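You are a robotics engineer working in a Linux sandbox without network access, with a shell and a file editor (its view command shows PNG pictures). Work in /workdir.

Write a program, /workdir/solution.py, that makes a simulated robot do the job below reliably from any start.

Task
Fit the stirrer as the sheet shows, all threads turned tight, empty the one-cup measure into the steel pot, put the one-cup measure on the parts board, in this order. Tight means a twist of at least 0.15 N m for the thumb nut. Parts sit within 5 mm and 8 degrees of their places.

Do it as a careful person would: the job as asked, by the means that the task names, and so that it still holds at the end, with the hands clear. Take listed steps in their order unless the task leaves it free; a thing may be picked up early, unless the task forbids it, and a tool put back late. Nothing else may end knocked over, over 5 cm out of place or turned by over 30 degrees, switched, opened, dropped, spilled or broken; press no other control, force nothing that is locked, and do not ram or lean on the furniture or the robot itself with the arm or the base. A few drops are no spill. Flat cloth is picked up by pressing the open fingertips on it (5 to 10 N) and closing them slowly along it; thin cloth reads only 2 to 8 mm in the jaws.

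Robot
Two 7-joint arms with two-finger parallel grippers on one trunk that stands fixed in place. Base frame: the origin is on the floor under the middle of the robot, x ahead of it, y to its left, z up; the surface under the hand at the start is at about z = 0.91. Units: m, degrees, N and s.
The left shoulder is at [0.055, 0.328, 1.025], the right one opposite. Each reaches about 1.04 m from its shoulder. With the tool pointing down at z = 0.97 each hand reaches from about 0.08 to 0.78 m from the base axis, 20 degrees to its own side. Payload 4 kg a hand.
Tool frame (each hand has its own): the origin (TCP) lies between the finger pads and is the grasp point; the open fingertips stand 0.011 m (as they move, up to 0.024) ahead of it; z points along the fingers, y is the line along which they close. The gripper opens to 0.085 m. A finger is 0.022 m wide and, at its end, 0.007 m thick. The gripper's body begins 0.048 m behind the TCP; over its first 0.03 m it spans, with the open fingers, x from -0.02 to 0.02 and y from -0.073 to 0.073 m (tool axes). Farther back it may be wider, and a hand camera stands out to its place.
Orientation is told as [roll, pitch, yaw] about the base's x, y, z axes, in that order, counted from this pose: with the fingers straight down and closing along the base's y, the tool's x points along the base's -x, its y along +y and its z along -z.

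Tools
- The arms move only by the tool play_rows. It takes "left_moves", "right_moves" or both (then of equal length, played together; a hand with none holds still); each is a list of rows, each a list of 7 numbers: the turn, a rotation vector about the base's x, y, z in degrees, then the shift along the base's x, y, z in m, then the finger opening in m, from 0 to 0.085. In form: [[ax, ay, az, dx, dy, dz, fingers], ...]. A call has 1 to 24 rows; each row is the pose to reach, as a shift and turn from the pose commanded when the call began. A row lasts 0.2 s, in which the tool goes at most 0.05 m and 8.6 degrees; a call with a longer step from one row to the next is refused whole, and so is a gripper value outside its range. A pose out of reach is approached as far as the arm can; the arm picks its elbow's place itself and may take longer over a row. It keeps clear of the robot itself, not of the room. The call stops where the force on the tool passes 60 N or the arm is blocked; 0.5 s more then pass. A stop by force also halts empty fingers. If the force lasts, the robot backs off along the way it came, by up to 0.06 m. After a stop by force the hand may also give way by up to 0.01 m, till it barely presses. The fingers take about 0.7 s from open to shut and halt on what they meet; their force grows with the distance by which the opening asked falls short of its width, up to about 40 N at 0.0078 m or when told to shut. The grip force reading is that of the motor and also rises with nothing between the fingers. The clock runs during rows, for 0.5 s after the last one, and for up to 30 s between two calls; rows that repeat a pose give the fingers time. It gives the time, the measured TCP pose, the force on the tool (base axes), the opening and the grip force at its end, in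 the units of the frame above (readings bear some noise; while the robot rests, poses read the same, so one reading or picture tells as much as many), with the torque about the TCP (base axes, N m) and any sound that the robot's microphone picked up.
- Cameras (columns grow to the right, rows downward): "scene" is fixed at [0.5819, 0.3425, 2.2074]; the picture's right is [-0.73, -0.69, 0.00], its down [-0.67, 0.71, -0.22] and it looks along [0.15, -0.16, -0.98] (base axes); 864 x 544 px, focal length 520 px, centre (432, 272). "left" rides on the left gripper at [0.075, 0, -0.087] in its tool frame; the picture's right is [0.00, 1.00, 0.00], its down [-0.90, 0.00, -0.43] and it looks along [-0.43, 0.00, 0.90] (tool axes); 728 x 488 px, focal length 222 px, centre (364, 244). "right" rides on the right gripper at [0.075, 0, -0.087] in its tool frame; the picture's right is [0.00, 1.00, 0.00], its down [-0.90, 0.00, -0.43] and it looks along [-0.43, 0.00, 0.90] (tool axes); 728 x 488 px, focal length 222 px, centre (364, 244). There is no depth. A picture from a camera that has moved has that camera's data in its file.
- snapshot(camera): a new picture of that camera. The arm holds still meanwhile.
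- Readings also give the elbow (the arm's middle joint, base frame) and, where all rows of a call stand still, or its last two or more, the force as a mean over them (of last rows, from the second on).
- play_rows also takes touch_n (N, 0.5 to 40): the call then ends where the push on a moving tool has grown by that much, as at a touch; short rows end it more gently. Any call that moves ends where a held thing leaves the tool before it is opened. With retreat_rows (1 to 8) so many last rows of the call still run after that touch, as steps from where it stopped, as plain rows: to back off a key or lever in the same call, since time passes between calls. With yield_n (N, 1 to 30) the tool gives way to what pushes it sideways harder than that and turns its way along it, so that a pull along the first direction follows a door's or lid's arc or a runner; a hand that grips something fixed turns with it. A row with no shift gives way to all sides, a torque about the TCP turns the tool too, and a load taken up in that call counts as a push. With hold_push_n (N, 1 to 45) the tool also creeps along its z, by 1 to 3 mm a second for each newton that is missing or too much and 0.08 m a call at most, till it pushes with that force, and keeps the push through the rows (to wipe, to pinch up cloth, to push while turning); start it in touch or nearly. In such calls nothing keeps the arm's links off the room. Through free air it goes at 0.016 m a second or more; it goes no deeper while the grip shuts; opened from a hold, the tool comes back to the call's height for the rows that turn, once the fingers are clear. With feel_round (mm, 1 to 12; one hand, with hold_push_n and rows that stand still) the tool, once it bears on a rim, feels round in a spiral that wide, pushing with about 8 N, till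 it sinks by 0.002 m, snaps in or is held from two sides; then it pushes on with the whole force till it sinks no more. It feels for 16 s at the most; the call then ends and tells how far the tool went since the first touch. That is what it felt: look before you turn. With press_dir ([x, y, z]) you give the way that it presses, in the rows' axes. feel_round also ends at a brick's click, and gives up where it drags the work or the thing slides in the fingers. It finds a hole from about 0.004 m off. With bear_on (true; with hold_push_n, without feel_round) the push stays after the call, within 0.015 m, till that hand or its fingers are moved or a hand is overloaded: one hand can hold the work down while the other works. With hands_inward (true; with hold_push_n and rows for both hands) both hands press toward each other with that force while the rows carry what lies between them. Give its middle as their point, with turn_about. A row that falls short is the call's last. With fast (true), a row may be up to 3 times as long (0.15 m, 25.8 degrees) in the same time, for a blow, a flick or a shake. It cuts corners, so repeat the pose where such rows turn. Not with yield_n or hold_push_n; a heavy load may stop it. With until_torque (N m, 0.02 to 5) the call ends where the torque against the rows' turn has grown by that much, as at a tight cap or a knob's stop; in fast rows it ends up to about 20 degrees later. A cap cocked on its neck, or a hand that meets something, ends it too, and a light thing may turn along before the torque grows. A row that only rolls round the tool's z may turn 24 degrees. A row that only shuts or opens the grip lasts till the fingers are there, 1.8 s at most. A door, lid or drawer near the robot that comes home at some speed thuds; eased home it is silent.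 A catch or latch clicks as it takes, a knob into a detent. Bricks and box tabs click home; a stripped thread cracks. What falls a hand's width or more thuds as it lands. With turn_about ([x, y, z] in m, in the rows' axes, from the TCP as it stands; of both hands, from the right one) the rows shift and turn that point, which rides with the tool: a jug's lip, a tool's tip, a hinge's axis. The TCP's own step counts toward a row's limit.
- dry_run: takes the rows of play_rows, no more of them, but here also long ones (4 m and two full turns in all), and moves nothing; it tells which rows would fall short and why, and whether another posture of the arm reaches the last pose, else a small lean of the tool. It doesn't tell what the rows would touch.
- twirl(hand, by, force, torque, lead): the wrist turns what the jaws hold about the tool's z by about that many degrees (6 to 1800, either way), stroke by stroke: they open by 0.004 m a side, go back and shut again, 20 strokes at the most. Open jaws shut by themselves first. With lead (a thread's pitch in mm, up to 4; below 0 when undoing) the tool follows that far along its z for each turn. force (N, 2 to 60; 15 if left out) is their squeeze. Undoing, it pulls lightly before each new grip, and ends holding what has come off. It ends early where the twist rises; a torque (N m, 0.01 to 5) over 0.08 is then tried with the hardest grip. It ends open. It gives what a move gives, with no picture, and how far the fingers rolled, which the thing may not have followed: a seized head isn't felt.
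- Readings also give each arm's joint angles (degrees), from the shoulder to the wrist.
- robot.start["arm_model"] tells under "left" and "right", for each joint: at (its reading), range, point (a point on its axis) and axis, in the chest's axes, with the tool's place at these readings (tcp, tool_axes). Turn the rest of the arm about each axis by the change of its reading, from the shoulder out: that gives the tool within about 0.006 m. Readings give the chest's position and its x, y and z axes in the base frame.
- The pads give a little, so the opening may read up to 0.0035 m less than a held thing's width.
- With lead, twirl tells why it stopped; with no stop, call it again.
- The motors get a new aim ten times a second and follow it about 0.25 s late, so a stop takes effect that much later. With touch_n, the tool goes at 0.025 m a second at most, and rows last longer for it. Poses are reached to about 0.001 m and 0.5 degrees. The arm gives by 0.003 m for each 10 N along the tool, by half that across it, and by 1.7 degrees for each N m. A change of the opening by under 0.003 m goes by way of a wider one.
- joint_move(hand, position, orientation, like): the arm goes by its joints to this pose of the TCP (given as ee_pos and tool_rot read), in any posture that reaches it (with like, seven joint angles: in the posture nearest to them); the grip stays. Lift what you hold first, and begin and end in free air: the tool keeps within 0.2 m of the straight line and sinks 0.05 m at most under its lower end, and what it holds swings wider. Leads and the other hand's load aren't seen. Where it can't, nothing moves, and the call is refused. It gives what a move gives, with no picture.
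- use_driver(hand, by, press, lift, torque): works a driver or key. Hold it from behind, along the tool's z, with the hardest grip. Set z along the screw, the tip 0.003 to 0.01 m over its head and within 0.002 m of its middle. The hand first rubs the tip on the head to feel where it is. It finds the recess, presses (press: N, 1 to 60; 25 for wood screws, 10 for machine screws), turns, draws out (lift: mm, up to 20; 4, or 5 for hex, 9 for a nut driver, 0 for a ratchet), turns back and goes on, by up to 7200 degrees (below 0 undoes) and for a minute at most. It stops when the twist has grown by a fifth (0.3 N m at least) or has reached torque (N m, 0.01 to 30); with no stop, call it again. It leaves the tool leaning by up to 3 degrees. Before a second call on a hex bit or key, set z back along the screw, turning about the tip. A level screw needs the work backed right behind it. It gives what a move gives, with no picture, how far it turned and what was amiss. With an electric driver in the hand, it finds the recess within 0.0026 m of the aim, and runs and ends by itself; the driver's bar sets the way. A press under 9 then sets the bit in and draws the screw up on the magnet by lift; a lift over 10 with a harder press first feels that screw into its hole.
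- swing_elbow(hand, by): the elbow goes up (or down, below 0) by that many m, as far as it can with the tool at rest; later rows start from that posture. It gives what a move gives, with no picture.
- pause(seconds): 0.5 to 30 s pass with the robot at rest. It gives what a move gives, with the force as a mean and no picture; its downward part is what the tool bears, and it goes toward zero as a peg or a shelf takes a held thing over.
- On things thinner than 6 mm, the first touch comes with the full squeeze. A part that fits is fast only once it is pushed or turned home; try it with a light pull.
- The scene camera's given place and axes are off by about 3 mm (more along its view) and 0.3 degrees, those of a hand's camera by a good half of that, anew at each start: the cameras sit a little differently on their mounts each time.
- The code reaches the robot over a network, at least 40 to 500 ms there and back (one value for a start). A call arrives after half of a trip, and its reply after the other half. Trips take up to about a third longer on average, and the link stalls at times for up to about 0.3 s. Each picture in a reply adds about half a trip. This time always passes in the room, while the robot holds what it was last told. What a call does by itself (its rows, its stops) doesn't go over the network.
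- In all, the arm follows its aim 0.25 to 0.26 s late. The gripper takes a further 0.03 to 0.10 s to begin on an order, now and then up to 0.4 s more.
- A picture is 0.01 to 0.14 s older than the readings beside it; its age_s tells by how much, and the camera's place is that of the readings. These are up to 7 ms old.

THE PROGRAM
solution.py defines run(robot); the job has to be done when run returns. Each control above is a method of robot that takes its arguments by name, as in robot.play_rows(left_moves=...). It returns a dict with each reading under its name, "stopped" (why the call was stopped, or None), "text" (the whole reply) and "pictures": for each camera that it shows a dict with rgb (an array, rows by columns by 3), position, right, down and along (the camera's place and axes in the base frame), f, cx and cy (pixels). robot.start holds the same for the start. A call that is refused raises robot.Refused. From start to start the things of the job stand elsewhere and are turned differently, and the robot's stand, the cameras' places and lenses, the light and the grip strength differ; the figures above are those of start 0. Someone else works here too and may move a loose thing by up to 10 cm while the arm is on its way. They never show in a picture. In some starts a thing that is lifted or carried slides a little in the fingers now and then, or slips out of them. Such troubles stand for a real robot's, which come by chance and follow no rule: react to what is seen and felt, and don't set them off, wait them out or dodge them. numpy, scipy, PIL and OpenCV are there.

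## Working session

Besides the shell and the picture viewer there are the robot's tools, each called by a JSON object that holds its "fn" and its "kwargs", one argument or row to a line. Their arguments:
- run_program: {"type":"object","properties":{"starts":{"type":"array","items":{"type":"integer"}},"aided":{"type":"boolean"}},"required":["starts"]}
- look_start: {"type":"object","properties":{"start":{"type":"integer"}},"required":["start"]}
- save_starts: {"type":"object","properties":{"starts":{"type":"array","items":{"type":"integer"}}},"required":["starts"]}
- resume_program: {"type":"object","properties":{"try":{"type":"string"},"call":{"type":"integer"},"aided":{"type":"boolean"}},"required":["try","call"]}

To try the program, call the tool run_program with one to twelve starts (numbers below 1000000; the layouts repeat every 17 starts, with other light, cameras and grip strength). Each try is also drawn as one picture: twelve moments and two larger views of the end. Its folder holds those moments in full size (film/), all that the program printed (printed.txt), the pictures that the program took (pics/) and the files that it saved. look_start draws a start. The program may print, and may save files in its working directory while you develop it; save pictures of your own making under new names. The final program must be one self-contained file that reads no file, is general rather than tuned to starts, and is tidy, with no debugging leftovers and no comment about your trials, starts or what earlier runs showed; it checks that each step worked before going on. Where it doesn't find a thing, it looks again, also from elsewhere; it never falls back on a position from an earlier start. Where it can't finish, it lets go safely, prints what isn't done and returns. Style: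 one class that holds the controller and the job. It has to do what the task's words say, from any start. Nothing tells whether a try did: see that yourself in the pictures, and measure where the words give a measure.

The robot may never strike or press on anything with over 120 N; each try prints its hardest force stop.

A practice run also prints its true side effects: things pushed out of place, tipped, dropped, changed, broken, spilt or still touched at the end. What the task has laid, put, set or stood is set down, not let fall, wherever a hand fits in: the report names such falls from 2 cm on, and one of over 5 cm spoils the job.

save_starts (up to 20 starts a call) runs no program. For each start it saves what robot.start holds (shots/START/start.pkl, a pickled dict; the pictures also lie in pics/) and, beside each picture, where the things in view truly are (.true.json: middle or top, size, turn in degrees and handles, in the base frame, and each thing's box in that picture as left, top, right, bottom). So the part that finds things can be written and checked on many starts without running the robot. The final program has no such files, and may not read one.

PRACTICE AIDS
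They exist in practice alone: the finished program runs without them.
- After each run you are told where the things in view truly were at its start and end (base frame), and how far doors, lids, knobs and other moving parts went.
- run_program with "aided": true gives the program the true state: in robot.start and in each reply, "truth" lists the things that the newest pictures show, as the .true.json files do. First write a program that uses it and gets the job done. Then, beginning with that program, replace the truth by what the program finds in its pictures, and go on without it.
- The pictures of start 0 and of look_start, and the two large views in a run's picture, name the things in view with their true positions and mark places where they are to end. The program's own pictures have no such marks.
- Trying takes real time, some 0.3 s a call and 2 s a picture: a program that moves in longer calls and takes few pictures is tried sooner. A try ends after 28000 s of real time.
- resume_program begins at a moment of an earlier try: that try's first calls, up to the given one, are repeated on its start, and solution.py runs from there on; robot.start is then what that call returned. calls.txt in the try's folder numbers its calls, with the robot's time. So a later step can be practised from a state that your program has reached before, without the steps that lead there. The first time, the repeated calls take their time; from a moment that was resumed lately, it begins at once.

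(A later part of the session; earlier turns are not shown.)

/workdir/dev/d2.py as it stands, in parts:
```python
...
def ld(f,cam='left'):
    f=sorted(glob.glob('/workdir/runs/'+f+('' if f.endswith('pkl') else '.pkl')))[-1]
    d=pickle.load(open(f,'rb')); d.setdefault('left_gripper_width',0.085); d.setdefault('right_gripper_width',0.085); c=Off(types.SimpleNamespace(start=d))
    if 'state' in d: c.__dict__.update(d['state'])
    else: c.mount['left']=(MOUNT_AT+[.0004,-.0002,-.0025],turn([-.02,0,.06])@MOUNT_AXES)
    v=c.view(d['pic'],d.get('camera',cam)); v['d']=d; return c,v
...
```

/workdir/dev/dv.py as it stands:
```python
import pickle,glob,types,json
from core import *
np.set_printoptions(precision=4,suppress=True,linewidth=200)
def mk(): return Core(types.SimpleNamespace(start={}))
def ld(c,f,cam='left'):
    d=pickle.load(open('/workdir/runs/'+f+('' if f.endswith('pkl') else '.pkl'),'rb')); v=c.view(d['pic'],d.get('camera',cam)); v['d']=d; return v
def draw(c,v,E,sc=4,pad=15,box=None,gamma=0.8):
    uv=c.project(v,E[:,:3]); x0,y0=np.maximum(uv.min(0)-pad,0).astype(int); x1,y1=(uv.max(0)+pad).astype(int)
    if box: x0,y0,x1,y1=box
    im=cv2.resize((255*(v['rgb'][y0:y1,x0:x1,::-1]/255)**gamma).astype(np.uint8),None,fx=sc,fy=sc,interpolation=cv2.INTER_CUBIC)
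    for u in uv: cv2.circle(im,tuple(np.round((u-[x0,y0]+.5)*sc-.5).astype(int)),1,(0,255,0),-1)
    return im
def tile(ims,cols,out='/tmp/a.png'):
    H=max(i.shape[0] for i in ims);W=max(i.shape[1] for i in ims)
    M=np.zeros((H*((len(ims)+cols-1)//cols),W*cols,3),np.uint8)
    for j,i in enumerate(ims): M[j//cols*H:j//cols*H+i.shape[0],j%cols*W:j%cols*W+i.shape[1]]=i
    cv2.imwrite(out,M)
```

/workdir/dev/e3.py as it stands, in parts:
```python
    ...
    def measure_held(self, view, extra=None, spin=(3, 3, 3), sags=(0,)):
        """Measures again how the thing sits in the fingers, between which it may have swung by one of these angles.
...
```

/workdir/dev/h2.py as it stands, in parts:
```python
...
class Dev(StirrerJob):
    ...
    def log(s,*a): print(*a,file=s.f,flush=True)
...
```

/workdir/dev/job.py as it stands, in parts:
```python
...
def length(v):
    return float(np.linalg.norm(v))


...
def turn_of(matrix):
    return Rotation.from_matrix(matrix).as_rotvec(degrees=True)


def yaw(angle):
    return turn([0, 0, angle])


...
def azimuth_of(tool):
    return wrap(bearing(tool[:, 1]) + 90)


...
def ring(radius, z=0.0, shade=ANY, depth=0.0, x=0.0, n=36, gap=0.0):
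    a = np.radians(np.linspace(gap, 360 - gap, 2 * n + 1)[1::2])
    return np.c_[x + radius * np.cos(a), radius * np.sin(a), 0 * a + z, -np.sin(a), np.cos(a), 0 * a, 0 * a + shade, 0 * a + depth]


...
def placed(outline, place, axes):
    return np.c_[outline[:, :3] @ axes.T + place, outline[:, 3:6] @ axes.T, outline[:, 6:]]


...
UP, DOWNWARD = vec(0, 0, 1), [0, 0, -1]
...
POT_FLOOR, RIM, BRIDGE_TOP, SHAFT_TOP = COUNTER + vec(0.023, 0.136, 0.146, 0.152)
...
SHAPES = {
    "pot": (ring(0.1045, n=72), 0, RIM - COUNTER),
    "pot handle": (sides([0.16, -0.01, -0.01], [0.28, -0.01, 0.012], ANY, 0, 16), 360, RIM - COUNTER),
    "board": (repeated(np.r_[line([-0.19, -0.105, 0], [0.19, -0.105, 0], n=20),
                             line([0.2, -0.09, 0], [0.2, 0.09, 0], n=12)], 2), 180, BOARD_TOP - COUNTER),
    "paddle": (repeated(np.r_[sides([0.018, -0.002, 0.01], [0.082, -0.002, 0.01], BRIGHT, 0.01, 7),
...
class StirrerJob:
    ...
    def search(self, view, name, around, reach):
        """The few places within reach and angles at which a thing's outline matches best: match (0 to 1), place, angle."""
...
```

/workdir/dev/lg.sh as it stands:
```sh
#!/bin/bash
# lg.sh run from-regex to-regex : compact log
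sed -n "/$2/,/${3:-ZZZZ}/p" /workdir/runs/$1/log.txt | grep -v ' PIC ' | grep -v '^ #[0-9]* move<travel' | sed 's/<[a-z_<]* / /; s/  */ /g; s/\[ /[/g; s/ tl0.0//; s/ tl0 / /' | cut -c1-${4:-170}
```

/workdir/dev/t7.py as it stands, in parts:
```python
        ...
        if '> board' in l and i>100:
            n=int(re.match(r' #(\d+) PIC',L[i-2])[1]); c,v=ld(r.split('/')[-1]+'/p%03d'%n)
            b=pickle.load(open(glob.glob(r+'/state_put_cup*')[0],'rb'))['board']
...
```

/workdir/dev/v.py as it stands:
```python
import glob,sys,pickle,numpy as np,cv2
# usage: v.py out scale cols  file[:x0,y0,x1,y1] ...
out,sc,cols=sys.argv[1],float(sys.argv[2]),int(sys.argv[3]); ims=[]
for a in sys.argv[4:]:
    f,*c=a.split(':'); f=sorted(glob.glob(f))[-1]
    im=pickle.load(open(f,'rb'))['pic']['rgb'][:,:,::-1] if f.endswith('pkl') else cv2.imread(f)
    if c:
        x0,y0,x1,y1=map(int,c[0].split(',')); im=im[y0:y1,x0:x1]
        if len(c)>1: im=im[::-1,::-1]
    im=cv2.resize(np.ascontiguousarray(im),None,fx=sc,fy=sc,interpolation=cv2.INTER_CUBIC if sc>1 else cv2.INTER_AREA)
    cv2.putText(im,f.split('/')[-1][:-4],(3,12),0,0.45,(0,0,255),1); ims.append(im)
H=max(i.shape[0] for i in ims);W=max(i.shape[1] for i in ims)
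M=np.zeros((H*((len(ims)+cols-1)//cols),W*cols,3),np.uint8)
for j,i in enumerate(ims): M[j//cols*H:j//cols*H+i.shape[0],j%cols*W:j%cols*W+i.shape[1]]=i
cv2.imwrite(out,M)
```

```bash
cd /workdir/dev; ./lg.sh 037_start123 '== fit_crank' 'does not go' 170 | grep -v 'settle' | head -60; ./lg.sh 037_start133 'nut-paddle 98' 'cannot rise' 260
```

```text
== fit_crank from call 54
 #55 move t128 [0.6706 0.1993 1.1021] az-11.7 tl40.4 F [0.8, 0.0, -0.3] T -0.01 w 0.0853
 > shaft [0.67 0.2003 1.062 ] y0.0 sc0.76 sh0.85 TRUE [0.671 0.2 ] y-64 z0.933-1.081
 > hex [0.67 0.2003 1.062 ] y-66.0 sc0.00 sh0.00 TRUE [0.671 0.2 ] y-64 z0.933-1.081
 > crank [0.3738 -0.15 0.926 ] y-78.8 sc0.88 sh0.97 TRUE [0.3733 -0.1503] y-79 z0.918-0.962
 > crank [0.373 -0.1497 0.926 ] y-78.6 sc0.90 sh1.00 TRUE [0.3733 -0.1503] y-79 z0.918-0.962
 #61 move t138 [0.3673 -0.1512 1.0591] az11.3 tl40.2 F [-0.1, -0.6, -0.3] T 0.01 w 0.0452
 #62 grasp t142 [0.3701 -0.1511 0.961 ] az11.6 tl39.8 F [0.3, 0.1, 0.1] T -0.02 w 0.0452
 > crank [0.3726 -0.1498 0.926 ] y-78.2 sc0.64 sh0.96 TRUE [0.3733 -0.1503] y-79 z0.918-0.962
 #64 move t144 [0.3681 -0.1505 0.9626] az11.6 tl39.8 F [0.8, 0.7, 0.4] T 0.0 w 0.0452
 #65 fingers t145 [0.3682 -0.1505 0.9625] az11.6 tl39.8 F [-0.4, 0.7, 0.1] T -0.01 w 0.0225
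 #66 rise t147 [0.368 -0.1509 0.9927] az11.6 tl39.8 F [-0.7, -1.5, -0.2] T 0.02 w 0.0225
 > held crank [0.6896 0.1579 1.1155] y-66.3 tl2.3 sc0.00 sh0.77 TRUE [0.6902 0.1593] y-66 z1.107-1.152
 > pot [0.6695 0.2001 1.046 ] y0.0 sc0.00 sh0.61 TRUE [0.6696 0.2009] y-64 z0.928-1.072
 #70 move t156 [0.6849 0.1562 1.1306] az24.0 tl39.8 F [0.1, -0.2, -0.4] T -0.05 w 0.0225
 #72 lower t163 [0.6832 0.1565 1.1057] az24.0 tl39.8 F [-0.7, -0.3, -0.7] T -0.01 w 0.0225
 #73 lower t164 [0.6829 0.156 1.1054] az24.1 tl39.9 F [-0.4, 0.5, 1.8] T -0.03 w 0.0225
 #74 fingers t166 [0.683 0.156 1.1032] az24.0 tl39.6 F [-0.4, 0.3, 0.5] T 0.01 w 0.0453
 #75 rise t168 [0.6829 0.157 1.1393] az24.0 tl39.7 F [0.3, -0.1, 1.0] T -0.01 w 0.0453
 truth:
== start_nut from call 75
 #76 move t170 [0.6699 0.2002 1.1357] az-11.5 tl40.3 F [-0.3, 0.2, -0.3] T 0.0 w 0.0852
 > stud [0.6681 0.2021 1.081 ] y0.0 sc0.96 sh1.00 TRUE [0.669 0.202] y-65 z0.933-1.081
 > nut [0.3912 -0.2089 0.934 ] y0.0 sc0.81 sh1.00 TRUE [0.391 -0.208] y-87 z0.918-0.934
 > nut [0.3903 -0.2084 0.934 ] y0.0 sc0.76 sh1.00 TRUE [0.391 -0.208] y-87 z0.918-0.934
 #82 move t180 [0.3884 -0.2027 1.0607] az-70.0 tl39.9 F [0.4, 0.6, 0.1] T -0.02 w 0.0455
 #83 grasp t185 [0.3885 -0.2044 0.9477] az-70.1 tl40.0 F [0.0, -0.8, -0.4] T 0.01 w 0.0455
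 > nut [0.3904 -0.2081 0.934 ] y0.0 sc0.78 sh0.75 TRUE [0.391 -0.208] y-87 z0.918-0.934
 #85 move t186 [0.389 -0.2024 0.9467] az-70.0 tl40.3 F [0.3, -0.5, -0.1] T 0.01 w 0.0455
 #86 fingers t188 [0.389 -0.2024 0.9469] az-70.0 tl39.9 F [-0.4, 0.4, -0.7] T -0.01 w 0.0249
 #87 rise t190 [0.3894 -0.2035 0.9765] az-70.0 tl39.9 F [-1.1, -0.3, -0.4] T 0.02 w 0.0249
 > held nut [0.644 0.2474 1.1419] y94.8 tl0.2 sc0.00 sh0.92 TRUE [0.644 0.248] y6 tl8 z1.121-1.142
 > pot [0.6703 0.1999 1.046 ] y0.0 sc0.00 sh0.71 TRUE [0.6696 0.2009] y-64 z0.928-1.072
 #91 move t200 [0.6639 0.2012 1.1436] az24.4 tl40.0 F [0.2, -1.3, 0.4] T -0.03 w 0.0251
 #92 move t201 [0.6639 0.1999 1.115 ] az24.4 tl39.8 F [-0.3, 0.5, -0.1] T 0.04 w 0.0251
 #94 lower t204 [0.6639 0.1997 1.1132] az24.4 tl39.7 F [0.0, 0.3, 0.9] T 0.0 w 0.0251 stopped in row 5 TOUCH
 #95 rise t205 [0.664 0.1996 1.1161] az24.4 tl39.7 F [-0.3, 0.6, -0.5] T -0.04 w 0.0251
 #96 move t206 [0.665 0.2007 1.1154] az24.4 tl40.1 F [-1.1, -0.2, -0.7] T -0.02 w 0.0251
 #97 lower t209 [0.6649 0.2003 1.1095] az24.4 tl40.5 F [0.2, 1.0, 0.5] T -0.06 w 0.0251 stopped in row 8 TOUCH
 #98 rise t210 [0.6657 0.2013 1.1152] az24.5 tl39.8 F [-0.1, 0.7, 0.7] T 0.0 w 0.0251
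 #99 move t211 [0.6642 0.2013 1.1148] az24.4 tl40.1 F [0.0, -0.2, -0.3] T 0.01 w 0.0251
 #100 lower t213 [0.6639 0.2008 1.1113] az24.5 tl40.1 F [-0.3, 0.4, 1.2] T 0.01 w 0.0251 stopped in row 7 TOUCH
 #101 rise t214 [0.6642 0.2011 1.1152] az24.4 tl40.1 F [0.0, -0.2, -0.4] T 0.02 w 0.0251
 #102 move t215 [0.6631 0.2003 1.1141] az24.4 tl40.1 F [-0.1, 0.4, -0.3] T 0.01 w 0.0251
 #103 lower t217 [0.6625 0.2004 1.1096] az24.4 tl40.3 F [-0.7, 0.3, 1.2] T 0.03 w 0.0251 stopped in row 8 TOUCH
 #104 rise t218 [0.6633 0.2011 1.1148] az24.4 tl39.7 F [0.1, 0.6, -1.3] T 0.01 w 0.0251
 #105 move t219 [0.6642 0.199 1.1145] az24.4 tl39.8 F [0.8, 1.3, -1.1] T -0.01 w 0.0251
 #106 lower t222 [0.6639 0.1982 1.1107] az24.4 tl39.9 F [0.7, 0.3, -1.0] T -0.01 w 0.0251 stopped in row 7 TOUCH
 #107 rise t223 [0.6642 0.1983 1.1161] az24.4 tl39.8 F [-0.2, 0.3, -0.1] T 0.02 w 0.0251
 #108 move t224 [0.6664 0.2003 1.1147] az24.3 tl40.2 F [0.8, 0.0, -0.2] T 0.03 w 0.0251
 #109 lower t226 [0.6661 0.2004 1.1124] az24.4 tl40.2 F [-1.0, 0.8, -0.2] T -0.04 w 0.0251 stopped in row 5 TOUCH
 #110 rise t227 [0.6659 0.2013 1.1158] az24.3 tl40.2 F [1.1, -0.3, -0.4] T -0.01 w 0.0251
 #111 move t228 [0.6662 0.2025 1.1142] az24.4 tl39.8 F [-0.3, 0.2, 0.5] T 0.04 w 0.0251
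 #113 lower t231 [0.6655 0.2017 1.1121] az24.4 tl39.8 F [-0.2, 0.0, 0.5] T 0.02 w 0.0251 stopped in row 6 TOUCH
 #114 rise t232 [0.6655 0.2017 1.1153] az24.4 tl39.8 F [-0.7, 0.1, 0.5] T -0.01 w 0.0251
 #115 move t234 [0.6644 0.2021 1.1152] az24.4 tl39.8 F [0.0, 0.3, 0.8] T -0.02 w 0.0251
 #119 lower t240 [0.6643 0.2027 1.1123] az24.4 tl40.1 F [-0.6, -0.6, 1.4] T 0.02 w 0.0251 stopped in row 6 TOUCH
 #120 rise t242 [0.6642 0.2027 1.1149] az24.3 tl40.1 F [-0.1, -0.9, -0.6] T -0.02 w 0.0251
 #121 move t243 [0.6629 0.2016 1.1147] az24.4 tl39.8 F [1.0, -0.1, 0.7] T -0.02 w 0.0251
 #123 lower t246 [0.6614 0.2026 1.1126] az24.3 tl39.8 F [-0.1, -0.2, 0.6] T -0.02 w 0.0251 stopped in row 6 TOUCH
 SPY loosened nut-paddle 98 crank-paddle -4 paddle -51
 > pot [0.7708 0.1002 1.046 ] y0.0 sc0.00 sh0.81 TRUE [0.7696 0.0999] y-64 z0.928-1.072
 > crank [0.798 0.0648 1.071 ] y-55.0 sc0.00 sh0.48 TRUE [0.798 0.0644] y-55 z1.063-1.107
 > shaft [0.772 0.102 1.062] y-55.0 sc0.00 sh0.48 TRUE [0.772 0.102] y-51 z0.933-1.081
 #257 move t612 [0.7921 0.0624 1.1054] az25.0 tl59.5 F [0.3, -0.7, -0.6] T -0.03 w 0.0363
 #258 fingers t614 [0.7921 0.0625 1.1054] az25.0 tl59.5 F [1.0, -0.2, 0.2] T 0.0 w 0.0232
 #259 nudge t616 [0.8015 0.0708 1.1055] az41.7 tl59.7 F [0.4, -0.4, 1.9] T 0.01 w 0.0232 left hand out of reach, approached as far as the arm can: row 8 (row 8: joint 4 at its end (1 is at the shoulder); short by 0.003 m and 3.0 degrees)
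 #260 fingers t618 [0.8014 0.0709 1.1042] az41.8 tl59.7 F [-0.5, 1.1, 0.2] T 0.02 w 0.036
 #261 rise t619 [0.7996 0.0717 1.1177] az41.5 tl60.2 F [0.8, 0.3, -1.3] T -0.01 w 0.036 left hand out of reach, approached as far as the arm can: row 3 (row 3: joint 4 at its end (1 is at the shoulder); short by 0.014 m and 0.0 degrees)
 #262 fingers t620 [0.7997 0.0719 1.1178] az41.5 tl60.2 F [0.6, -0.1, 0.5] T 0.0 w 0.0514
 #263 rise t622 [0.7975 0.0735 1.1318] az41.2 tl60.4 F [0.1, -0.2, -0.2] T -0.04 w 0.0514 left hand out of reach, approached as far as the arm can: row 3 (row 3: joint 4 at its end (1 is at the shoulder); short by 0.014 m and 0.0 degrees)
 > pot [0.7709 0.1001 1.046 ] y0.0 sc0.00 sh0.78 TRUE [0.7696 0.0999] y-64 z0.928-1.072
 > crank [0.8062 0.0755 1.071 ] y-37.5 sc0.00 sh0.50 TRUE [0.8059 0.075 ] y-38 z1.063-1.107
 > shaft [0.7701 0.1032 1.062 ] y-37.5 sc0.00 sh0.50 TRUE [0.77 0.103] y-43 z0.933-1.081
 #266 move t628 [0.7631 0.1038 1.1042] az-3.8 tl40.0 F [0.8, -0.5, 0.1] T 0.04 w 0.0364
 #267 fingers t629 [0.7631 0.1037 1.1047] az-3.8 tl40.0 F [0.2, 0.1, 0.2] T 0.01 w 0.0261
 #268 align_stirrer t632 [0.7653 0.1044 1.1044] az-30.7 tl40.2 F [1.6, 0.2, 3.7] T 0.0 w 0.0261
 #269 fingers t633 [0.7659 0.104 1.1028] az-30.8 tl40.0 F [0.5, -0.3, -0.2] T 0.03 w 0.0361
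 #270 rise t635 [0.7655 0.1034 1.1421] az-30.8 tl40.0 F [-0.1, 0.7, 0.3] T 0.0 w 0.0361
 > pot [0.7705 0.1001 1.046 ] y0.0 sc0.00 sh0.84 TRUE [0.7696 0.0999] y-64 z0.928-1.072
 > crank [0.8056 0.0713 1.071 ] y-40.9 sc0.00 sh0.50 TRUE [0.8061 0.0711] y-41 z1.063-1.107
 > shaft [0.7712 0.101 1.062 ] y-40.9 sc0.00 sh0.50 TRUE [0.771 0.101] y-46 z0.933-1.081
 #273 move t639 [0.7636 0.1004 1.1021] az-5.9 tl39.8 F [1.5, 0.0, -0.4] T 0.0 w 0.0366
 #274 fingers t640 [0.7632 0.1006 1.103 ] az-5.9 tl39.9 F [0.4, 0.1, 0.1] T 0.03 w 0.026
 #275 align_stirrer t643 [0.7647 0.1044 1.1036] az-29.6 tl39.9 F [-0.2, -0.9, 0.3] T 0.02 w 0.026
 #276 fingers t644 [0.7648 0.1043 1.104 ] az-29.6 tl39.9 F [-0.5, 0.3, 0.0] T 0.03 w 0.0362
 #277 rise t646 [0.7644 0.1044 1.1441] az-29.7 tl39.8 F [0.5, 0.2, 0.1] T 0.0 w 0.0362
 > pot [0.7707 0.1003 1.046 ] y0.0 sc0.00 sh0.73 TRUE [0.7696 0.0999] y-64 z0.928-1.072
 > crank [0.7914 0.0614 1.071 ] y-63.1 sc0.00 sh0.50 TRUE [0.7923 0.0598] y-63 z1.063-1.107
 > shaft [0.7708 0.102 1.062 ] y-63.1 sc0.00 sh0.50 TRUE [0.771 0.101] y-69 z0.933-1.081
 SPY before run down nut-paddle 72 crank-paddle 6 paddle -69
 #281 move t652 [0.7637 0.1001 1.103 ] az18.1 tl39.8 F [0.8, -0.2, 0.3] T 0.01 w 0.0364
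 #282 fingers t653 [0.7638 0.0999 1.1032] az18.0 tl39.8 F [-0.3, -0.6, -0.1] T -0.04 w 0.0251
 #283 run_nut_down t655 [0.7644 0.1029 1.1029] az4.2 tl40.7 F [-0.3, -0.1, -0.1] T 0.01 w 0.0251 stopped in row 6 TORQUE
 #284 fingers t656 [0.7641 0.1016 1.103 ] az4.1 tl40.8 F [-0.6, 0.6, 0.1] T 0.02 w 0.0361
 SPY seated nut-paddle 53 crank-paddle 5 paddle -64
 #286 rise t659 [0.7642 0.1011 1.152 ] az4.1 tl40.8 F [-0.8, -0.2, -0.9] T 0.02 w 0.0361
 > pot [0.7709 0.1003 1.046 ] y0.0 sc0.00 sh0.81 TRUE [0.7696 0.0999] y-64 z0.928-1.072
 > crank [0.7956 0.0636 1.071 ] y-58.7 sc0.00 sh0.43 TRUE [0.7957 0.0635] y-59 z1.063-1.107
 > shaft [0.772 0.1025 1.062 ] y-58.7 sc0.00 sh0.43 TRUE [0.772 0.103] y-64 z0.933-1.081
 #289 move t664 [0.7664 0.1061 1.1024] az-32.9 tl39.9 F [1.2, -0.4, -0.6] T -0.01 w 0.0362
 #290 fingers t666 [0.7663 0.1063 1.1035] az-32.8 tl40.0 F [1.3, 0.1, -0.2] T 0.0 w 0.0254
 #291 loosen t669 [0.7647 0.1028 1.1031] az-2.9 tl41.4 F [-2.9, -0.5, 14.7] T -0.01 w 0.0254
 #292 press t672 [0.765 0.1027 1.1033] az-2.8 tl40.3 F [0.7, 0.1, 2.4] T 0.02 w 0.0254
 #293 fingers t673 [0.765 0.1027 1.1024] az-2.8 tl39.8 F [0.0, -0.2, -0.1] T -0.02 w 0.0362
 #294 rise t675 [0.7649 0.1041 1.1528] az-2.8 tl39.8 F [0.3, 0.2, -0.3] T -0.01 w 0.0362
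 SPY loosened nut-paddle 82 crank-paddle 5 paddle -64
 > pot [0.7707 0.1004 1.046 ] y0.0 sc0.00 sh0.81 TRUE [0.7706 0.0999] y-64 z0.928-1.072
 > crank [0.7959 0.0632 1.071 ] y-58.7 sc0.00 sh0.45 TRUE [0.7967 0.0625] y-59 z1.063-1.107
 > shaft [0.7723 0.1021 1.062 ] y-58.7 sc0.00 sh0.45 TRUE [0.772 0.102] y-64 z0.933-1.081
 #298 move t682 [0.79 0.0588 1.103 ] az21.3 tl59.7 F [0.4, 1.5, -0.1] T 0.0 w 0.0362
 #299 fingers t683 [0.79 0.0589 1.1031] az21.2 tl59.7 F [-1.0, -0.2, -0.4] T -0.04 w 0.0232
 #300 nudge t686 [0.8037 0.0691 1.1034] az41.3 tl59.9 F [-0.8, 0.4, -1.3] T 0.01 w 0.0232
 #301 fingers t687 [0.8037 0.0691 1.1038] az41.3 tl59.9 F [-0.3, 0.1, 0.5] T 0.0 w 0.0357
 #302 rise t688 [0.8027 0.0697 1.1087] az41.2 tl59.9 F [-0.2, -0.3, 0.2] T -0.05 w 0.0357 left hand out of reach, approached as far as the arm can: row 2 (row 2: joint 4 at its end (1 is at the shoulder); short by 0.008 m and 0.0 degrees)
 #303 fingers t690 [0.8026 0.0696 1.1087] az41.2 tl59.9 F [0.4, -0.6, 1.2] T 0.02 w 0.0511
 #304 rise t691 [0.8014 0.0713 1.1227] az40.8 tl60.2 F [0.1, 0.3, 0.2] T 0.02 w 0.0511 left hand out of reach, approached as far as the arm can: row 3 (row 3: joint 4 at its end (1 is at the shoulder); short by 0.014 m and 0.0 degrees)
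 > pot [0.7713 0.0999 1.046 ] y0.0 sc0.00 sh0.84 TRUE [0.7706 0.0999] y-64 z0.928-1.072
 > crank [0.8089 0.0738 1.071 ] y-38.7 sc0.00 sh0.48 TRUE [0.8089 0.074 ] y-38 z1.063-1.107
 > shaft [0.7734 0.1023 1.062 ] y-38.7 sc0.00 sh0.48 TRUE [0.773 0.102] y-44 z0.933-1.081
 #307 move t697 [0.7665 0.1033 1.1026] az-4.6 tl39.7 F [0.2, -0.4, -0.7] T 0.03 w 0.0361
 #308 fingers t698 [0.7666 0.1032 1.1028] az-4.6 tl39.7 F [-0.4, 0.4, 0.2] T -0.01 w 0.0263
 #309 align_stirrer t701 [0.7669 0.1032 1.1029] az-30.5 tl39.6 F [0.6, 1.2, -0.6] T 0.02 w 0.0263
 #310 fingers t702 [0.7667 0.1028 1.1028] az-30.4 tl39.6 F [0.0, 0.0, 0.3] T -0.01 w 0.0356
 #311 rise t704 [0.7668 0.1032 1.143 ] az-30.4 tl39.6 F [0.2, 0.5, 1.0] T 0.02 w 0.0356
 > pot [0.7708 0.0999 1.046 ] y0.0 sc0.00 sh0.88 TRUE [0.7706 0.0999] y-64 z0.928-1.072
 > crank [0.8005 0.0639 1.071 ] y-51.7 sc0.00 sh0.48 TRUE [0.801 0.0641] y-52 z1.063-1.107
 > shaft [0.7723 0.0997 1.062 ] y-51.7 sc0.00 sh0.48 TRUE [0.772 0.1 ] y-57 z0.933-1.081
 SPY before run down nut-paddle 70 crank-paddle 5 paddle -57
 #315 move t710 [0.7655 0.0974 1.1027] az18.4 tl39.9 F [0.1, -0.1, 0.5] T 0.0 w 0.0367
 #316 fingers t712 [0.7654 0.0974 1.103 ] az18.4 tl39.9 F [-0.2, 0.2, 1.0] T 0.04 w 0.0256
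 #317 run_nut_down t714 [0.7657 0.0988 1.1028] az6.4 tl40.6 F [0.2, 0.2, 0.3] T 0.02 w 0.0256 stopped in row 4 TORQUE
 #318 fingers t715 [0.7657 0.099 1.1028] az6.4 tl40.6 F [-0.6, -0.7, 0.2] T -0.02 w 0.0356
 SPY seated nut-paddle 56 crank-paddle 5 paddle -55
 #320 rise t717 [0.765 0.0993 1.1525] az6.4 tl40.6 F [-0.7, -0.2, 0.6] T -0.02 w 0.0356
 > pot [0.7709 0.0999 1.046 ] y0.0 sc0.00 sh0.76 TRUE [0.7706 0.0999] y-64 z0.928-1.072
 > crank [0.8027 0.0644 1.071 ] y-50.3 sc0.00 sh0.47 TRUE [0.8036 0.0646] y-50 z1.063-1.107
 > shaft [0.7736 0.0994 1.062 ] y-50.3 sc0.00 sh0.47 TRUE [0.773 0.1 ] y-55 z0.933-1.081
 #323 move t723 [0.7693 0.1017 1.1031] az-32.6 tl39.7 F [0.3, -0.1, -0.4] T -0.01 w 0.0363
 #324 fingers t724 [0.7696 0.1021 1.1037] az-32.5 tl39.7 F [0.0, 0.4, -0.7] T -0.01 w 0.0255
 #325 loosen t728 [0.7683 0.0997 1.1036] az-3.1 tl41.2 F [-2.7, 0.3, 14.7] T 0.0 w 0.0255
 #326 press t731 [0.7687 0.0996 1.1037] az-3.0 tl40.2 F [-0.5, -0.4, 2.2] T -0.06 w 0.0255
 #327 fingers t732 [0.7689 0.0996 1.1024] az-2.7 tl39.9 F [0.0, -0.5, -0.5] T -0.01 w 0.0364
 #328 rise t734 [0.7681 0.1006 1.1528] az-2.7 tl39.9 F [0.5, -0.4, -0.5] T -0.03 w 0.0364
 SPY loosened nut-paddle 86 crank-paddle 5 paddle -55
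 > pot [0.7711 0.0999 1.046 ] y0.0 sc0.00 sh0.75 TRUE [0.7706 0.0999] y-64 z0.928-1.072
 > crank [0.803 0.0641 1.071 ] y-50.2 sc0.00 sh0.48 TRUE [0.8036 0.0636] y-50 z1.063-1.107
 > shaft [0.7739 0.0991 1.062 ] y-50.2 sc0.00 sh0.48 TRUE [0.773 0.099] y-55 z0.933-1.081
 #332 move t741 [0.7986 0.0596 1.1048] az29.5 tl59.8 F [0.7, -0.6, 0.2] T -0.01 w 0.036
 #333 fingers t743 [0.7987 0.0599 1.1051] az29.4 tl59.8 F [0.0, 0.2, 0.7] T -0.03 w 0.0233
 #334 nudge t745 [0.8036 0.067 1.1049] az41.0 tl60.0 F [-0.4, -1.2, -0.8] T 0.0 w 0.0233 left hand out of reach, approached as far as the arm can: row 6 (row 6: joint 4 at its end (1 is at the shoulder); short by 0.004 m and 3.0 degrees)
 #335 fingers t746 [0.8036 0.067 1.105 ] az41.0 tl60.0 F [0.1, 0.4, 0.0] T 0.02 w 0.0369
 #336 rise t748 [0.8013 0.0685 1.118 ] az40.8 tl60.1 F [-0.3, 0.1, 0.3] T 0.02 w 0.0369 left hand out of reach, approached as far as the arm can: row 3 (row 3: joint 4 at its end (1 is at the shoulder); short by 0.014 m and 0.0 degrees)
 #337 fingers t749 [0.8013 0.0685 1.1178] az40.8 tl60.1 F [0.8, 0.8, 0.0] T -0.02 w 0.0516
 #338 rise t750 [0.7997 0.0703 1.1299] az40.5 tl60.3 F [-0.3, 0.0, 0.0] T 0.01 w 0.0516 left hand out of reach, approached as far as the arm can: row 3 (row 3: joint 4 at its end (1 is at the shoulder); short by 0.014 m and 0.0 degrees)
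 > pot [0.7711 0.0995 1.046 ] y0.0 sc0.00 sh0.84 TRUE [0.7706 0.0999] y-64 z0.928-1.072
 > crank [0.8082 0.0708 1.071 ] y-39.2 sc0.00 sh0.48 TRUE [0.8086 0.0707] y-39 z1.063-1.107
 > shaft [0.7729 0.0996 1.062 ] y-39.2 sc0.00 sh0.48 TRUE [0.772 0.1 ] y-46 z0.933-1.081
 #341 move t756 [0.7658 0.1001 1.1021] az-5.1 tl39.8 F [0.7, 0.4, -0.3] T -0.01 w 0.0359
 #342 fingers t757 [0.7658 0.1003 1.1026] az-5.2 tl39.8 F [0.5, 0.6, 0.1] T -0.01 w 0.0259
 #343 align_stirrer t760 [0.7657 0.1036 1.1032] az-30.7 tl39.8 F [0.1, 0.2, 0.2] T 0.01 w 0.0259
 #344 fingers t762 [0.7658 0.1035 1.1035] az-30.7 tl39.8 F [-0.9, -0.5, 0.7] T 0.04 w 0.0358
 #345 rise t764 [0.7668 0.1033 1.1435] az-30.7 tl39.8 F [0.0, -0.1, -0.1] T -0.05 w 0.0358
 > pot [0.7708 0.1001 1.046 ] y0.0 sc0.00 sh0.84 TRUE [0.7706 0.0999] y-64 z0.928-1.072
 > crank [0.7963 0.0629 1.071 ] y-56.5 sc0.00 sh0.38 TRUE [0.7977 0.0622] y-56 z1.063-1.107
 > shaft [0.7712 0.1009 1.062 ] y-56.5 sc0.00 sh0.38 TRUE [0.771 0.101] y-63 z0.933-1.081
 SPY before run down nut-paddle 78 crank-paddle 7 paddle -63
 #349 move t769 [0.7656 0.0983 1.1042] az18.5 tl39.9 F [0.2, -0.3, 0.0] T -0.02 w 0.0365
 #350 fingers t770 [0.7656 0.0985 1.1045] az18.5 tl39.9 F [0.1, -0.5, 0.4] T -0.03 w 0.0263
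 #351 run_nut_down t772 [0.7663 0.1014 1.1041] az-2.5 tl40.8 F [-1.3, 0.1, 1.7] T -0.08 w 0.0263 stopped in row 6 TORQUE
 #352 fingers t774 [0.7663 0.1013 1.1041] az-2.5 tl40.8 F [0.8, -0.2, -0.5] T -0.05 w 0.0357
 SPY seated nut-paddle 54 crank-paddle 7 paddle -60
 #354 rise t776 [0.7657 0.101 1.1539] az-2.6 tl40.8 F [-0.2, -0.3, -0.4] T 0.0 w 0.0357
 > pot [0.7712 0.1 1.046 ] y0.0 sc0.00 sh0.88 TRUE [0.7706 0.0999] y-64 z0.928-1.072
 > crank [0.7998 0.0647 1.071 ] y-53.2 sc0.00 sh0.45 TRUE [0.7997 0.0639] y-53 z1.063-1.107
 > shaft [0.7726 0.1011 1.062 ] y-53.2 sc0.00 sh0.45 TRUE [0.772 0.101] y-60 z0.933-1.081
 #357 move t781 [0.7671 0.1044 1.1038] az-32.7 tl40.2 F [0.3, -0.2, -0.3] T -0.02 w 0.0361
 #358 fingers t783 [0.7671 0.1043 1.1042] az-32.7 tl40.3 F [-0.1, 0.1, 0.4] T -0.02 w 0.0259
 #359 loosen t786 [0.7659 0.1012 1.1041] az-2.9 tl41.6 F [-2.8, 1.6, 15.5] T -0.02 w 0.0259
 #360 press t789 [0.7663 0.101 1.1042] az-2.8 tl40.6 F [-1.3, 0.1, 2.4] T 0.03 w 0.0259
 #361 fingers t790 [0.766 0.1009 1.103 ] az-2.8 tl40.1 F [0.0, 0.5, 0.3] T 0.01 w 0.0363
 #362 rise t792 [0.7653 0.1001 1.1535] az-2.8 tl40.1 F [0.7, -1.2, -0.2] T 0.01 w 0.0363
 SPY loosened nut-paddle 84 crank-paddle 7 paddle -60
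 > pot [0.7713 0.0998 1.046 ] y0.0 sc0.00 sh0.82 TRUE [0.7706 0.0999] y-64 z0.928-1.072
 > crank [0.8001 0.0641 1.071 ] y-53.4 sc0.00 sh0.48 TRUE [0.8007 0.0639] y-53 z1.063-1.107
 > shaft [0.773 0.1006 1.062 ] y-53.4 sc0.00 sh0.48 TRUE [0.772 0.101] y-60 z0.933-1.081
 #366 move t799 [0.7942 0.061 1.1057] az26.8 tl59.7 F [-0.5, 0.8, -0.4] T 0.01 w 0.0358
 #367 fingers t800 [0.7945 0.0614 1.1053] az26.8 tl59.7 F [-0.4, 0.0, 0.0] T -0.03 w 0.0235
 #368 nudge t803 [0.8005 0.0694 1.1053] az41.8 tl60.1 F [1.2, -1.3, 3.2] T 0.05 w 0.0235 left hand out of reach, approached as far as the arm can: row 8 (row 8: joint 4 at its end (1 is at the shoulder); short by 0.004 m and 5.0 degrees)
 #369 fingers t804 [0.8015 0.0698 1.1032] az41.9 tl60.1 F [-0.2, -0.4, -0.1] T 0.02 w 0.0367
 #370 rise t806 [0.8009 0.071 1.1114] az41.7 tl60.2 F [0.8, -0.1, 0.1] T 0.07 w 0.0367 left hand out of reach, approached as far as the arm can: row 2 (row 2: joint 4 at its end (1 is at the shoulder); short by 0.007 m and 0.0 degrees)
 #371 fingers t807 [0.8009 0.0708 1.1114] az41.7 tl60.2 F [-0.1, 0.7, 0.2] T 0.01 w 0.0517
 #372 rise t808 [0.7993 0.0723 1.1237] az41.4 tl60.5 F [0.2, 0.3, 0.5] T 0.02 w 0.0517 left hand out of reach, approached as far as the arm can: row 3 (row 3: joint 4 at its end (1 is at the shoulder); short by 0.014 m and 0.0 degrees)
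```

```bash
cd /workdir/dev; grep -H '> held' ../runs/03[4-7]*/log.txt | grep -v ' tl[012] z' | grep -v cup | sed 's/.*runs.//; s/log.txt: *//; s/  */ /g' | cut -c1-160; echo; grep -h -B1 '> held nut' ../runs/037_start123/log.txt ../runs/036_start123/log.txt ../runs/037_start133/log.txt | cut -c1-140
```

```text
035_start120/> held nut [0.7448 0.2997 1.1423] y100.1 tl0.1 sc0.00 sh0.96 TRUE [0.745 0.299] y12 tl4 z1.125-1.143
035_start122/> held nut [0.7485 0.1954 1.14 ] y92.1 tl0.2 sc0.00 sh1.00 TRUE [0.75 0.196] y7 tl4 z1.118-1.136
035_start122/> held nut [0.7482 0.1968 1.1398] y92.0 tl0.1 sc0.00 sh0.92 TRUE [0.75 0.197] y7 tl4 z1.119-1.137
035_start124/> held thermometer [ 0.5564 -0.0516 1.1908] y54.8 tl0.4 sc0.00 sh0.62 TRUE [ 0.556 -0.049] y-34 tl3 z1.068-1.195
035_start129/> held thermometer [ 0.5579 -0.0484 1.1902] y54.6 tl0.3 sc0.00 sh0.84 TRUE [ 0.556 -0.05 ] y-34 tl3 z1.065-1.191
035_start130/> held thermometer [ 0.5584 -0.0497 1.1884] y54.9 tl0.1 sc0.00 sh0.78 TRUE [ 0.556 -0.05 ] y-33 tl3 z1.063-1.190
036_start131/> held nut [0.7012 0.2436 1.1426] y95.7 tl0.5 sc0.00 sh0.96 TRUE [0.701 0.243] y7 tl3 z1.125-1.143
036_start133/> held crank [0.7902 0.0593 1.1165] y-62.1 tl0.8 sc0.00 sh0.86 TRUE [0.7923 0.0608] y-63 tl3 z1.101-1.148
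037_start123/> held nut [0.644 0.2474 1.1419] y94.8 tl0.2 sc0.00 sh0.92 TRUE [0.644 0.248] y6 tl8 z1.121-1.142
037_start123/> held nut [0.6461 0.2467 1.1399] y94.5 tl0.4 sc0.00 sh0.69 TRUE [0.646 0.247] y6 tl11 z1.118-1.140
037_start123/> held nut [0.6458 0.246 1.143 ] y94.5 tl0.3 sc0.00 sh0.64 TRUE [0.646 0.246] y5 tl15 z1.119-1.143
037_start123/> held nut [0.6465 0.2478 1.1409] y94.8 tl0.1 sc0.00 sh0.79 TRUE [0.647 0.248] y6 tl15 z1.117-1.141

 #90 PIC left
   > held nut [0.644  0.2474 1.1419] y94.8 tl0.2 sc0.00 sh0.92 TRUE [0.644 0.248] y6 tl8 z1.121-1.142
--
 #147 PIC left
   > held nut [0.6461 0.2467 1.1399] y94.5 tl0.4 sc0.00 sh0.69 TRUE [0.646 0.247] y6 tl11 z1.118-1.140
--
 #215 PIC left
   > held nut [0.6458 0.246  1.143 ] y94.5 tl0.3 sc0.00 sh0.64 TRUE [0.646 0.246] y5 tl15 z1.119-1.143
--
 #272 PIC left
   > held nut [0.6465 0.2478 1.1409] y94.8 tl0.1 sc0.00 sh0.79 TRUE [0.647 0.248] y6 tl15 z1.117-1.141
--
 #101 PIC left
   > held nut [0.6458 0.2433 1.1417] y94.5 tl0.3 sc0.00 sh0.71 TRUE [0.646 0.244] y8 tl1 z1.126-1.142
--
 #92 PIC left
   > held nut [0.745  0.1477 1.1412] y88.6 tl0.3 sc0.00 sh0.96 TRUE [0.746 0.148] y-3 tl0 z1.125-1.141
```

```bash
cd /workdir/dev; R=/workdir/runs; B=304,170,424,290; python3 v.py /tmp/a.png 3.5 4 $R/037_start123/p090.pkl:$B $R/037_start123/p215.pkl:$B $R/036_start123/p101.pkl:$B $R/037_start133/p092.pkl:$B $R/037_start123/p084.pkl:$B
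```

```text
(no output)
```

View /tmp/a.png

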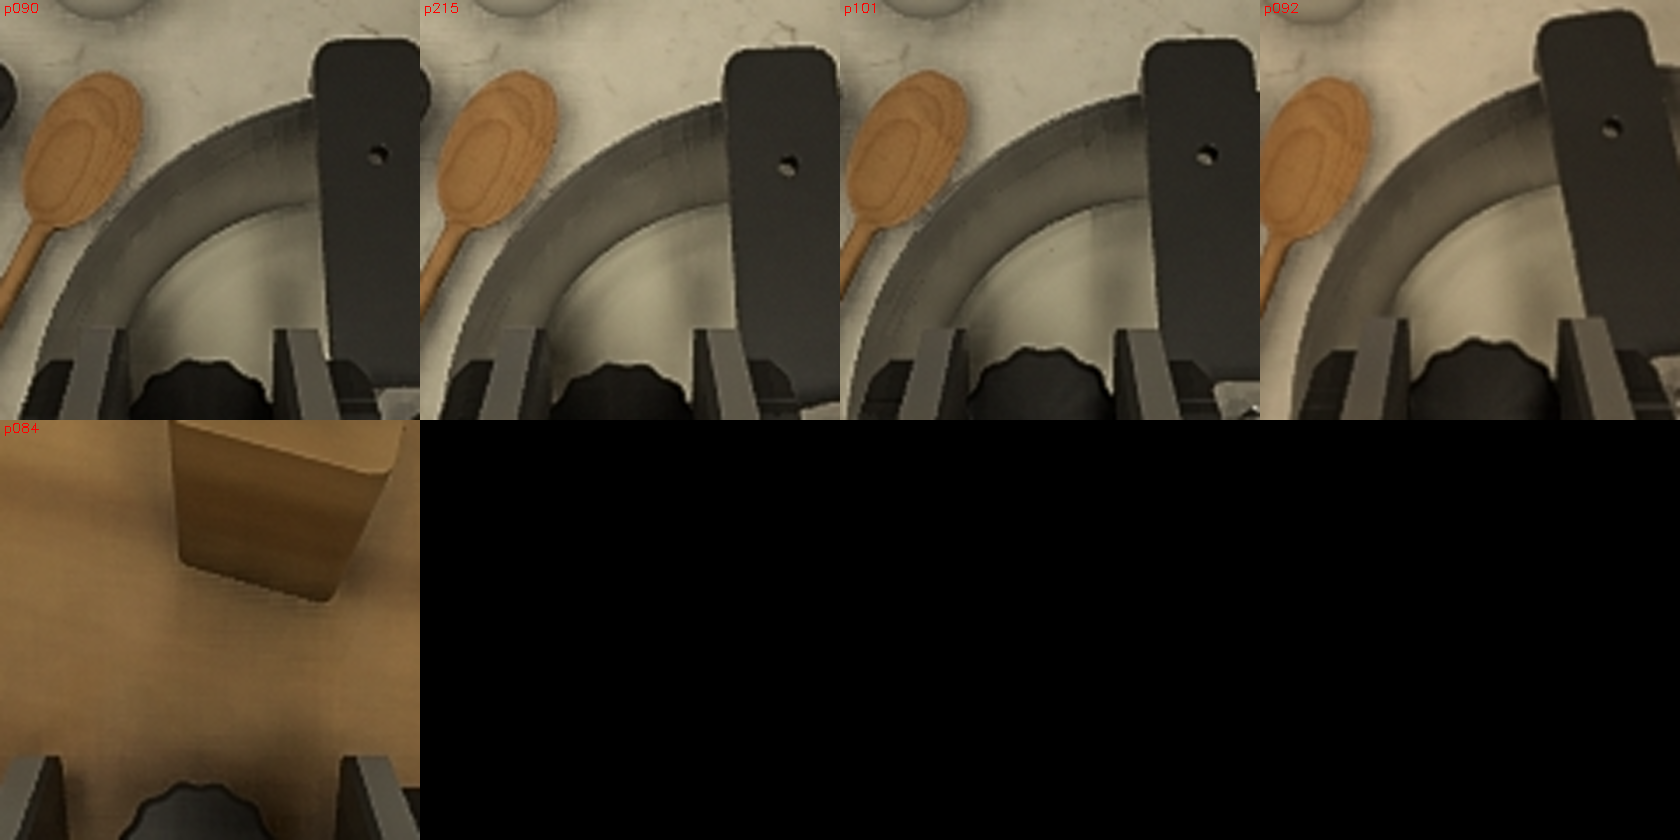

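```bash
cd /workdir/dev; cat > t8.py <<'E'
from d2 import *
import re,sys
for name in ('nut','crank','bridge','paddle','thermometer'):
  print(name)
  for r in sorted(glob.glob('/workdir/runs/03[4-7]_*')):
    if r.endswith('035_start122'): continue
    L=open(r+'/log.txt').read().split('\n')
    for i,l in enumerate(L):
        if '> held '+name in l:
            n=int(re.match(r' #(\d+) PIC',L[i-1])[1]); c,v=ld(r.split('/')[-1]+'/p%03d'%n)
            m=re.search(r'TRUE \[\s*([-\d.e]+)\s+([-\d.e]+)\s*\] y(-?\d+) tl(\d+) z([\d.]+)-([\d.]+)',l)
            _,off,tur=c.held; c.note=lambda *a:None
            c.measure_held(v,*{'nut':(None,(0,0,0)),'crank':(None,(2,2,2)),'thermometer':(None,(0,0,0)),'bridge':(ring(0.0076, n=16), (1, 1, 2)),'paddle':(placed(SHAPES["shaft"][0], (SHAFT_TOP - POT_FLOOR) * UP, np.eye(3)),)}[name])
            d=v['tool']@(c.held[1]-off); az=azimuth_of(v['tool']); d=yaw(-az)@d*1e3
            print('(%s tl%s %.1f %.1f %.1f a%.0f)'%(r[-12:].replace('_start','_'),m[4],*d,length(turn_of(c.held[2]@tur.T))),end=' '); break
  print()
E
python3 t8.py
```

```text
nut
(s/034_0 tl0 -0.2 -0.4 -0.0 a0) (034_103 tl0 0.1 -0.0 0.0 a0) (034_106 tl0 -0.6 0.1 -0.0 a0) (034_110 tl0 -0.4 0.5 0.0 a0) (034_117 tl0 -0.1 -0.2 0.0 a0) (035_117 tl1 0.1 0.1 0.0 a0) (035_118 tl1 0.1 1.0 0.1 a0) (035_120 tl4 0.7 1.4 0.1 a0) (035_124 tl1 0.4 -0.1 -0.1 a0) (035_125 tl0 -0.8 -0.5 -0.1 a0) (035_128 tl1 0.1 -0.4 -0.1 a0) (035_129 tl0 -0.3 0.9 0.1 a0) (035_130 tl0 -0.6 0.7 0.0 a0) (035_131 tl0 -0.0 -0.0 0.0 a0) (035_132 tl0 -0.3 0.3 0.1 a0) (036_119 tl0 -0.3 -0.6 -0.0 a0) (036_122 tl1 -0.4 0.0 -0.1 a0) (036_123 tl1 -0.2 0.6 0.0 a0) (036_127 tl0 0.0 0.2 0.0 a0) (036_131 tl3 0.6 -0.3 0.0 a0) (037_123 tl8 -1.5 0.5 -0.0 a0) (037_133 tl0 0.3 0.3 0.1 a0) 
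crank
(s/034_0 tl0 -0.8 -1.0 4.0 a2) (034_103 tl0 0.1 -1.3 -0.1 a2) (034_106 tl0 -0.8 -0.4 -0.0 a2) (034_110 tl0 0.4 0.4 0.1 a1) (034_117 tl0 0.0 -0.3 0.0 a3) (035_117 tl0 3.1 1.1 -7.6 a4) (035_118 tl0 -1.1 -0.3 4.5 a3) (035_120 tl0 0.2 -1.2 0.1 a2) (035_124 tl0 -0.4 -0.7 -0.1 a2) (035_125 tl0 0.1 -0.4 -0.1 a1) (035_128 tl0 -0.3 -0.2 -0.1 a2) (035_129 tl0 -0.1 -0.5 -0.1 a2) (035_130 tl0 -0.1 -0.4 0.1 a1) (035_131 tl1 -0.8 -1.3 -0.0 a2) (035_132 tl0 0.5 0.4 0.1 a1) (036_119 tl0 -2.3 -0.6 5.0 a2) (036_122 tl0 -0.2 0.8 0.0 a1) (036_123 tl2 -0.3 -0.3 0.1 a1) (036_127 tl0 0.4 0.6 0.1 a1) (036_131 tl0 -0.3 0.2 0.0 a1) (036_133 tl0 0.3 -0.1 0.0 a3) (037_123 tl0 0.6 -1.1 0.1 a3) (037_133 tl0 -0.3 0.1 0.0 a4) 
bridge
(s/034_0 tl0 0.3 -0.5 -0.1 a1) (034_103 tl0 0.2 -0.2 -0.1 a0) (034_106 tl0 0.5 0.6 -0.1 a0) (034_110 tl0 -0.0 0.5 -0.1 a0) (034_117 tl0 1.0 0.1 -0.1 a0) (034_118 tl0 1.6 0.3 -0.1 a0) (035_117 tl0 -1.4 0.1 -0.1 a1) (035_118 tl0 1.1 0.6 -0.1 a0) (035_120 tl0 1.3 -0.6 -0.1 a0) (035_124 tl0 0.7 -0.7 -2.5 a1) (035_125 tl0 0.0 -0.5 -0.2 a0) (035_128 tl0 0.8 -0.2 -0.1 a0) (035_129 tl0 0.6 -0.1 -0.1 a1) (035_130 tl0 0.2 0.2 -0.1 a0) (035_131 tl0 0.4 0.3 -0.1 a0) (035_132 tl0 0.4 0.1 -0.1 a1) (036_119 tl0 -0.4 0.1 -2.9 a1) (036_122 tl2 -0.6 -0.3 -4.6 a2) (036_123 tl2 -0.6 0.2 -0.1 a0) (036_127 tl0 0.6 0.5 -0.1 a0) (036_131 tl0 0.6 0.6 -0.1 a0) (036_133 tl0 -1.8 -1.1 -0.1 a1) (037_123 tl0 0.6 0.9 -0.1 a0) (037_133 tl0 -0.2 -0.6 -0.1 a0) 
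paddle
(s/034_0 tl0 0.0 0.2 -0.1 a0) (034_103 tl0 -0.2 -1.6 -0.1 a1) (034_106 tl0 -0.2 0.4 -0.1 a0) (034_110 tl0 0.7 -0.0 -0.2 a0) (034_117 tl0 0.1 0.9 0.1 a7) (034_118 tl0 -0.6 0.1 -0.3 a0) (035_117 tl0 0.0 0.4 -0.2 a0) (035_118 tl0 -0.2 1.1 -0.2 a1) (035_120 tl2 -1.2 0.3 -0.0 a1) (035_124 tl0 -0.2 1.3 -0.1 a1) (035_125 tl0 0.2 0.7 -0.2 a1) (035_128 tl1 0.2 0.8 -0.2 a1) (035_129 tl0 0.1 0.7 -0.2 a1) (035_130 tl0 -0.4 -0.3 -0.1 a1) (035_131 tl0 -1.0 -1.5 -0.2 a5) (035_132 tl0 0.4 0.8 -0.2 a0) (035_133 tl0 -0.3 0.9 -0.1 a1) (036_119 tl0 -0.8 0.4 -0.2 a1) (036_122 tl0 -0.2 0.1 -0.2 a0) (036_123 tl0 0.3 0.2 -0.2 a0) (036_127 tl0 0.1 -0.8 -0.2 a0) (036_131 tl1 -0.2 0.2 -0.1 a1) (036_133 tl0 -0.2 0.3 -0.1 a0) (037_123 tl2 -0.3 -1.1 -0.0 a2) (037_133 tl0 0.5 -0.0 -0.1 a0) 
thermometer
(s/034_0 tl2 -0.3 -0.1 0.1 a0) (035_117 tl2 0.4 0.1 0.1 a0) (035_118 tl2 0.2 0.2 0.1 a0) (035_120 tl2 -0.8 0.2 0.3 a0) (035_124 tl3 -0.1 -0.3 0.1 a0) (035_125 tl2 0.1 0.4 0.1 a0) (035_128 tl2 0.3 0.3 0.0 a0) (035_129 tl3 -0.0 0.9 0.1 a0) (035_130 tl3 -0.2 0.6 0.1 a0) (035_131 tl2 -0.9 0.7 -6.5 a0) (035_132 tl2 0.4 1.0 0.1 a0) (036_119 tl2 -0.4 0.6 -0.2 a0) (036_122 tl2 -1.1 0.3 -0.2 a0) (036_123 tl2 -0.7 1.3 -0.1 a0) (036_127 tl2 -0.2 0.1 -2.2 a0) (036_131 tl2 -0.1 0.6 -2.8 a0) 
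```

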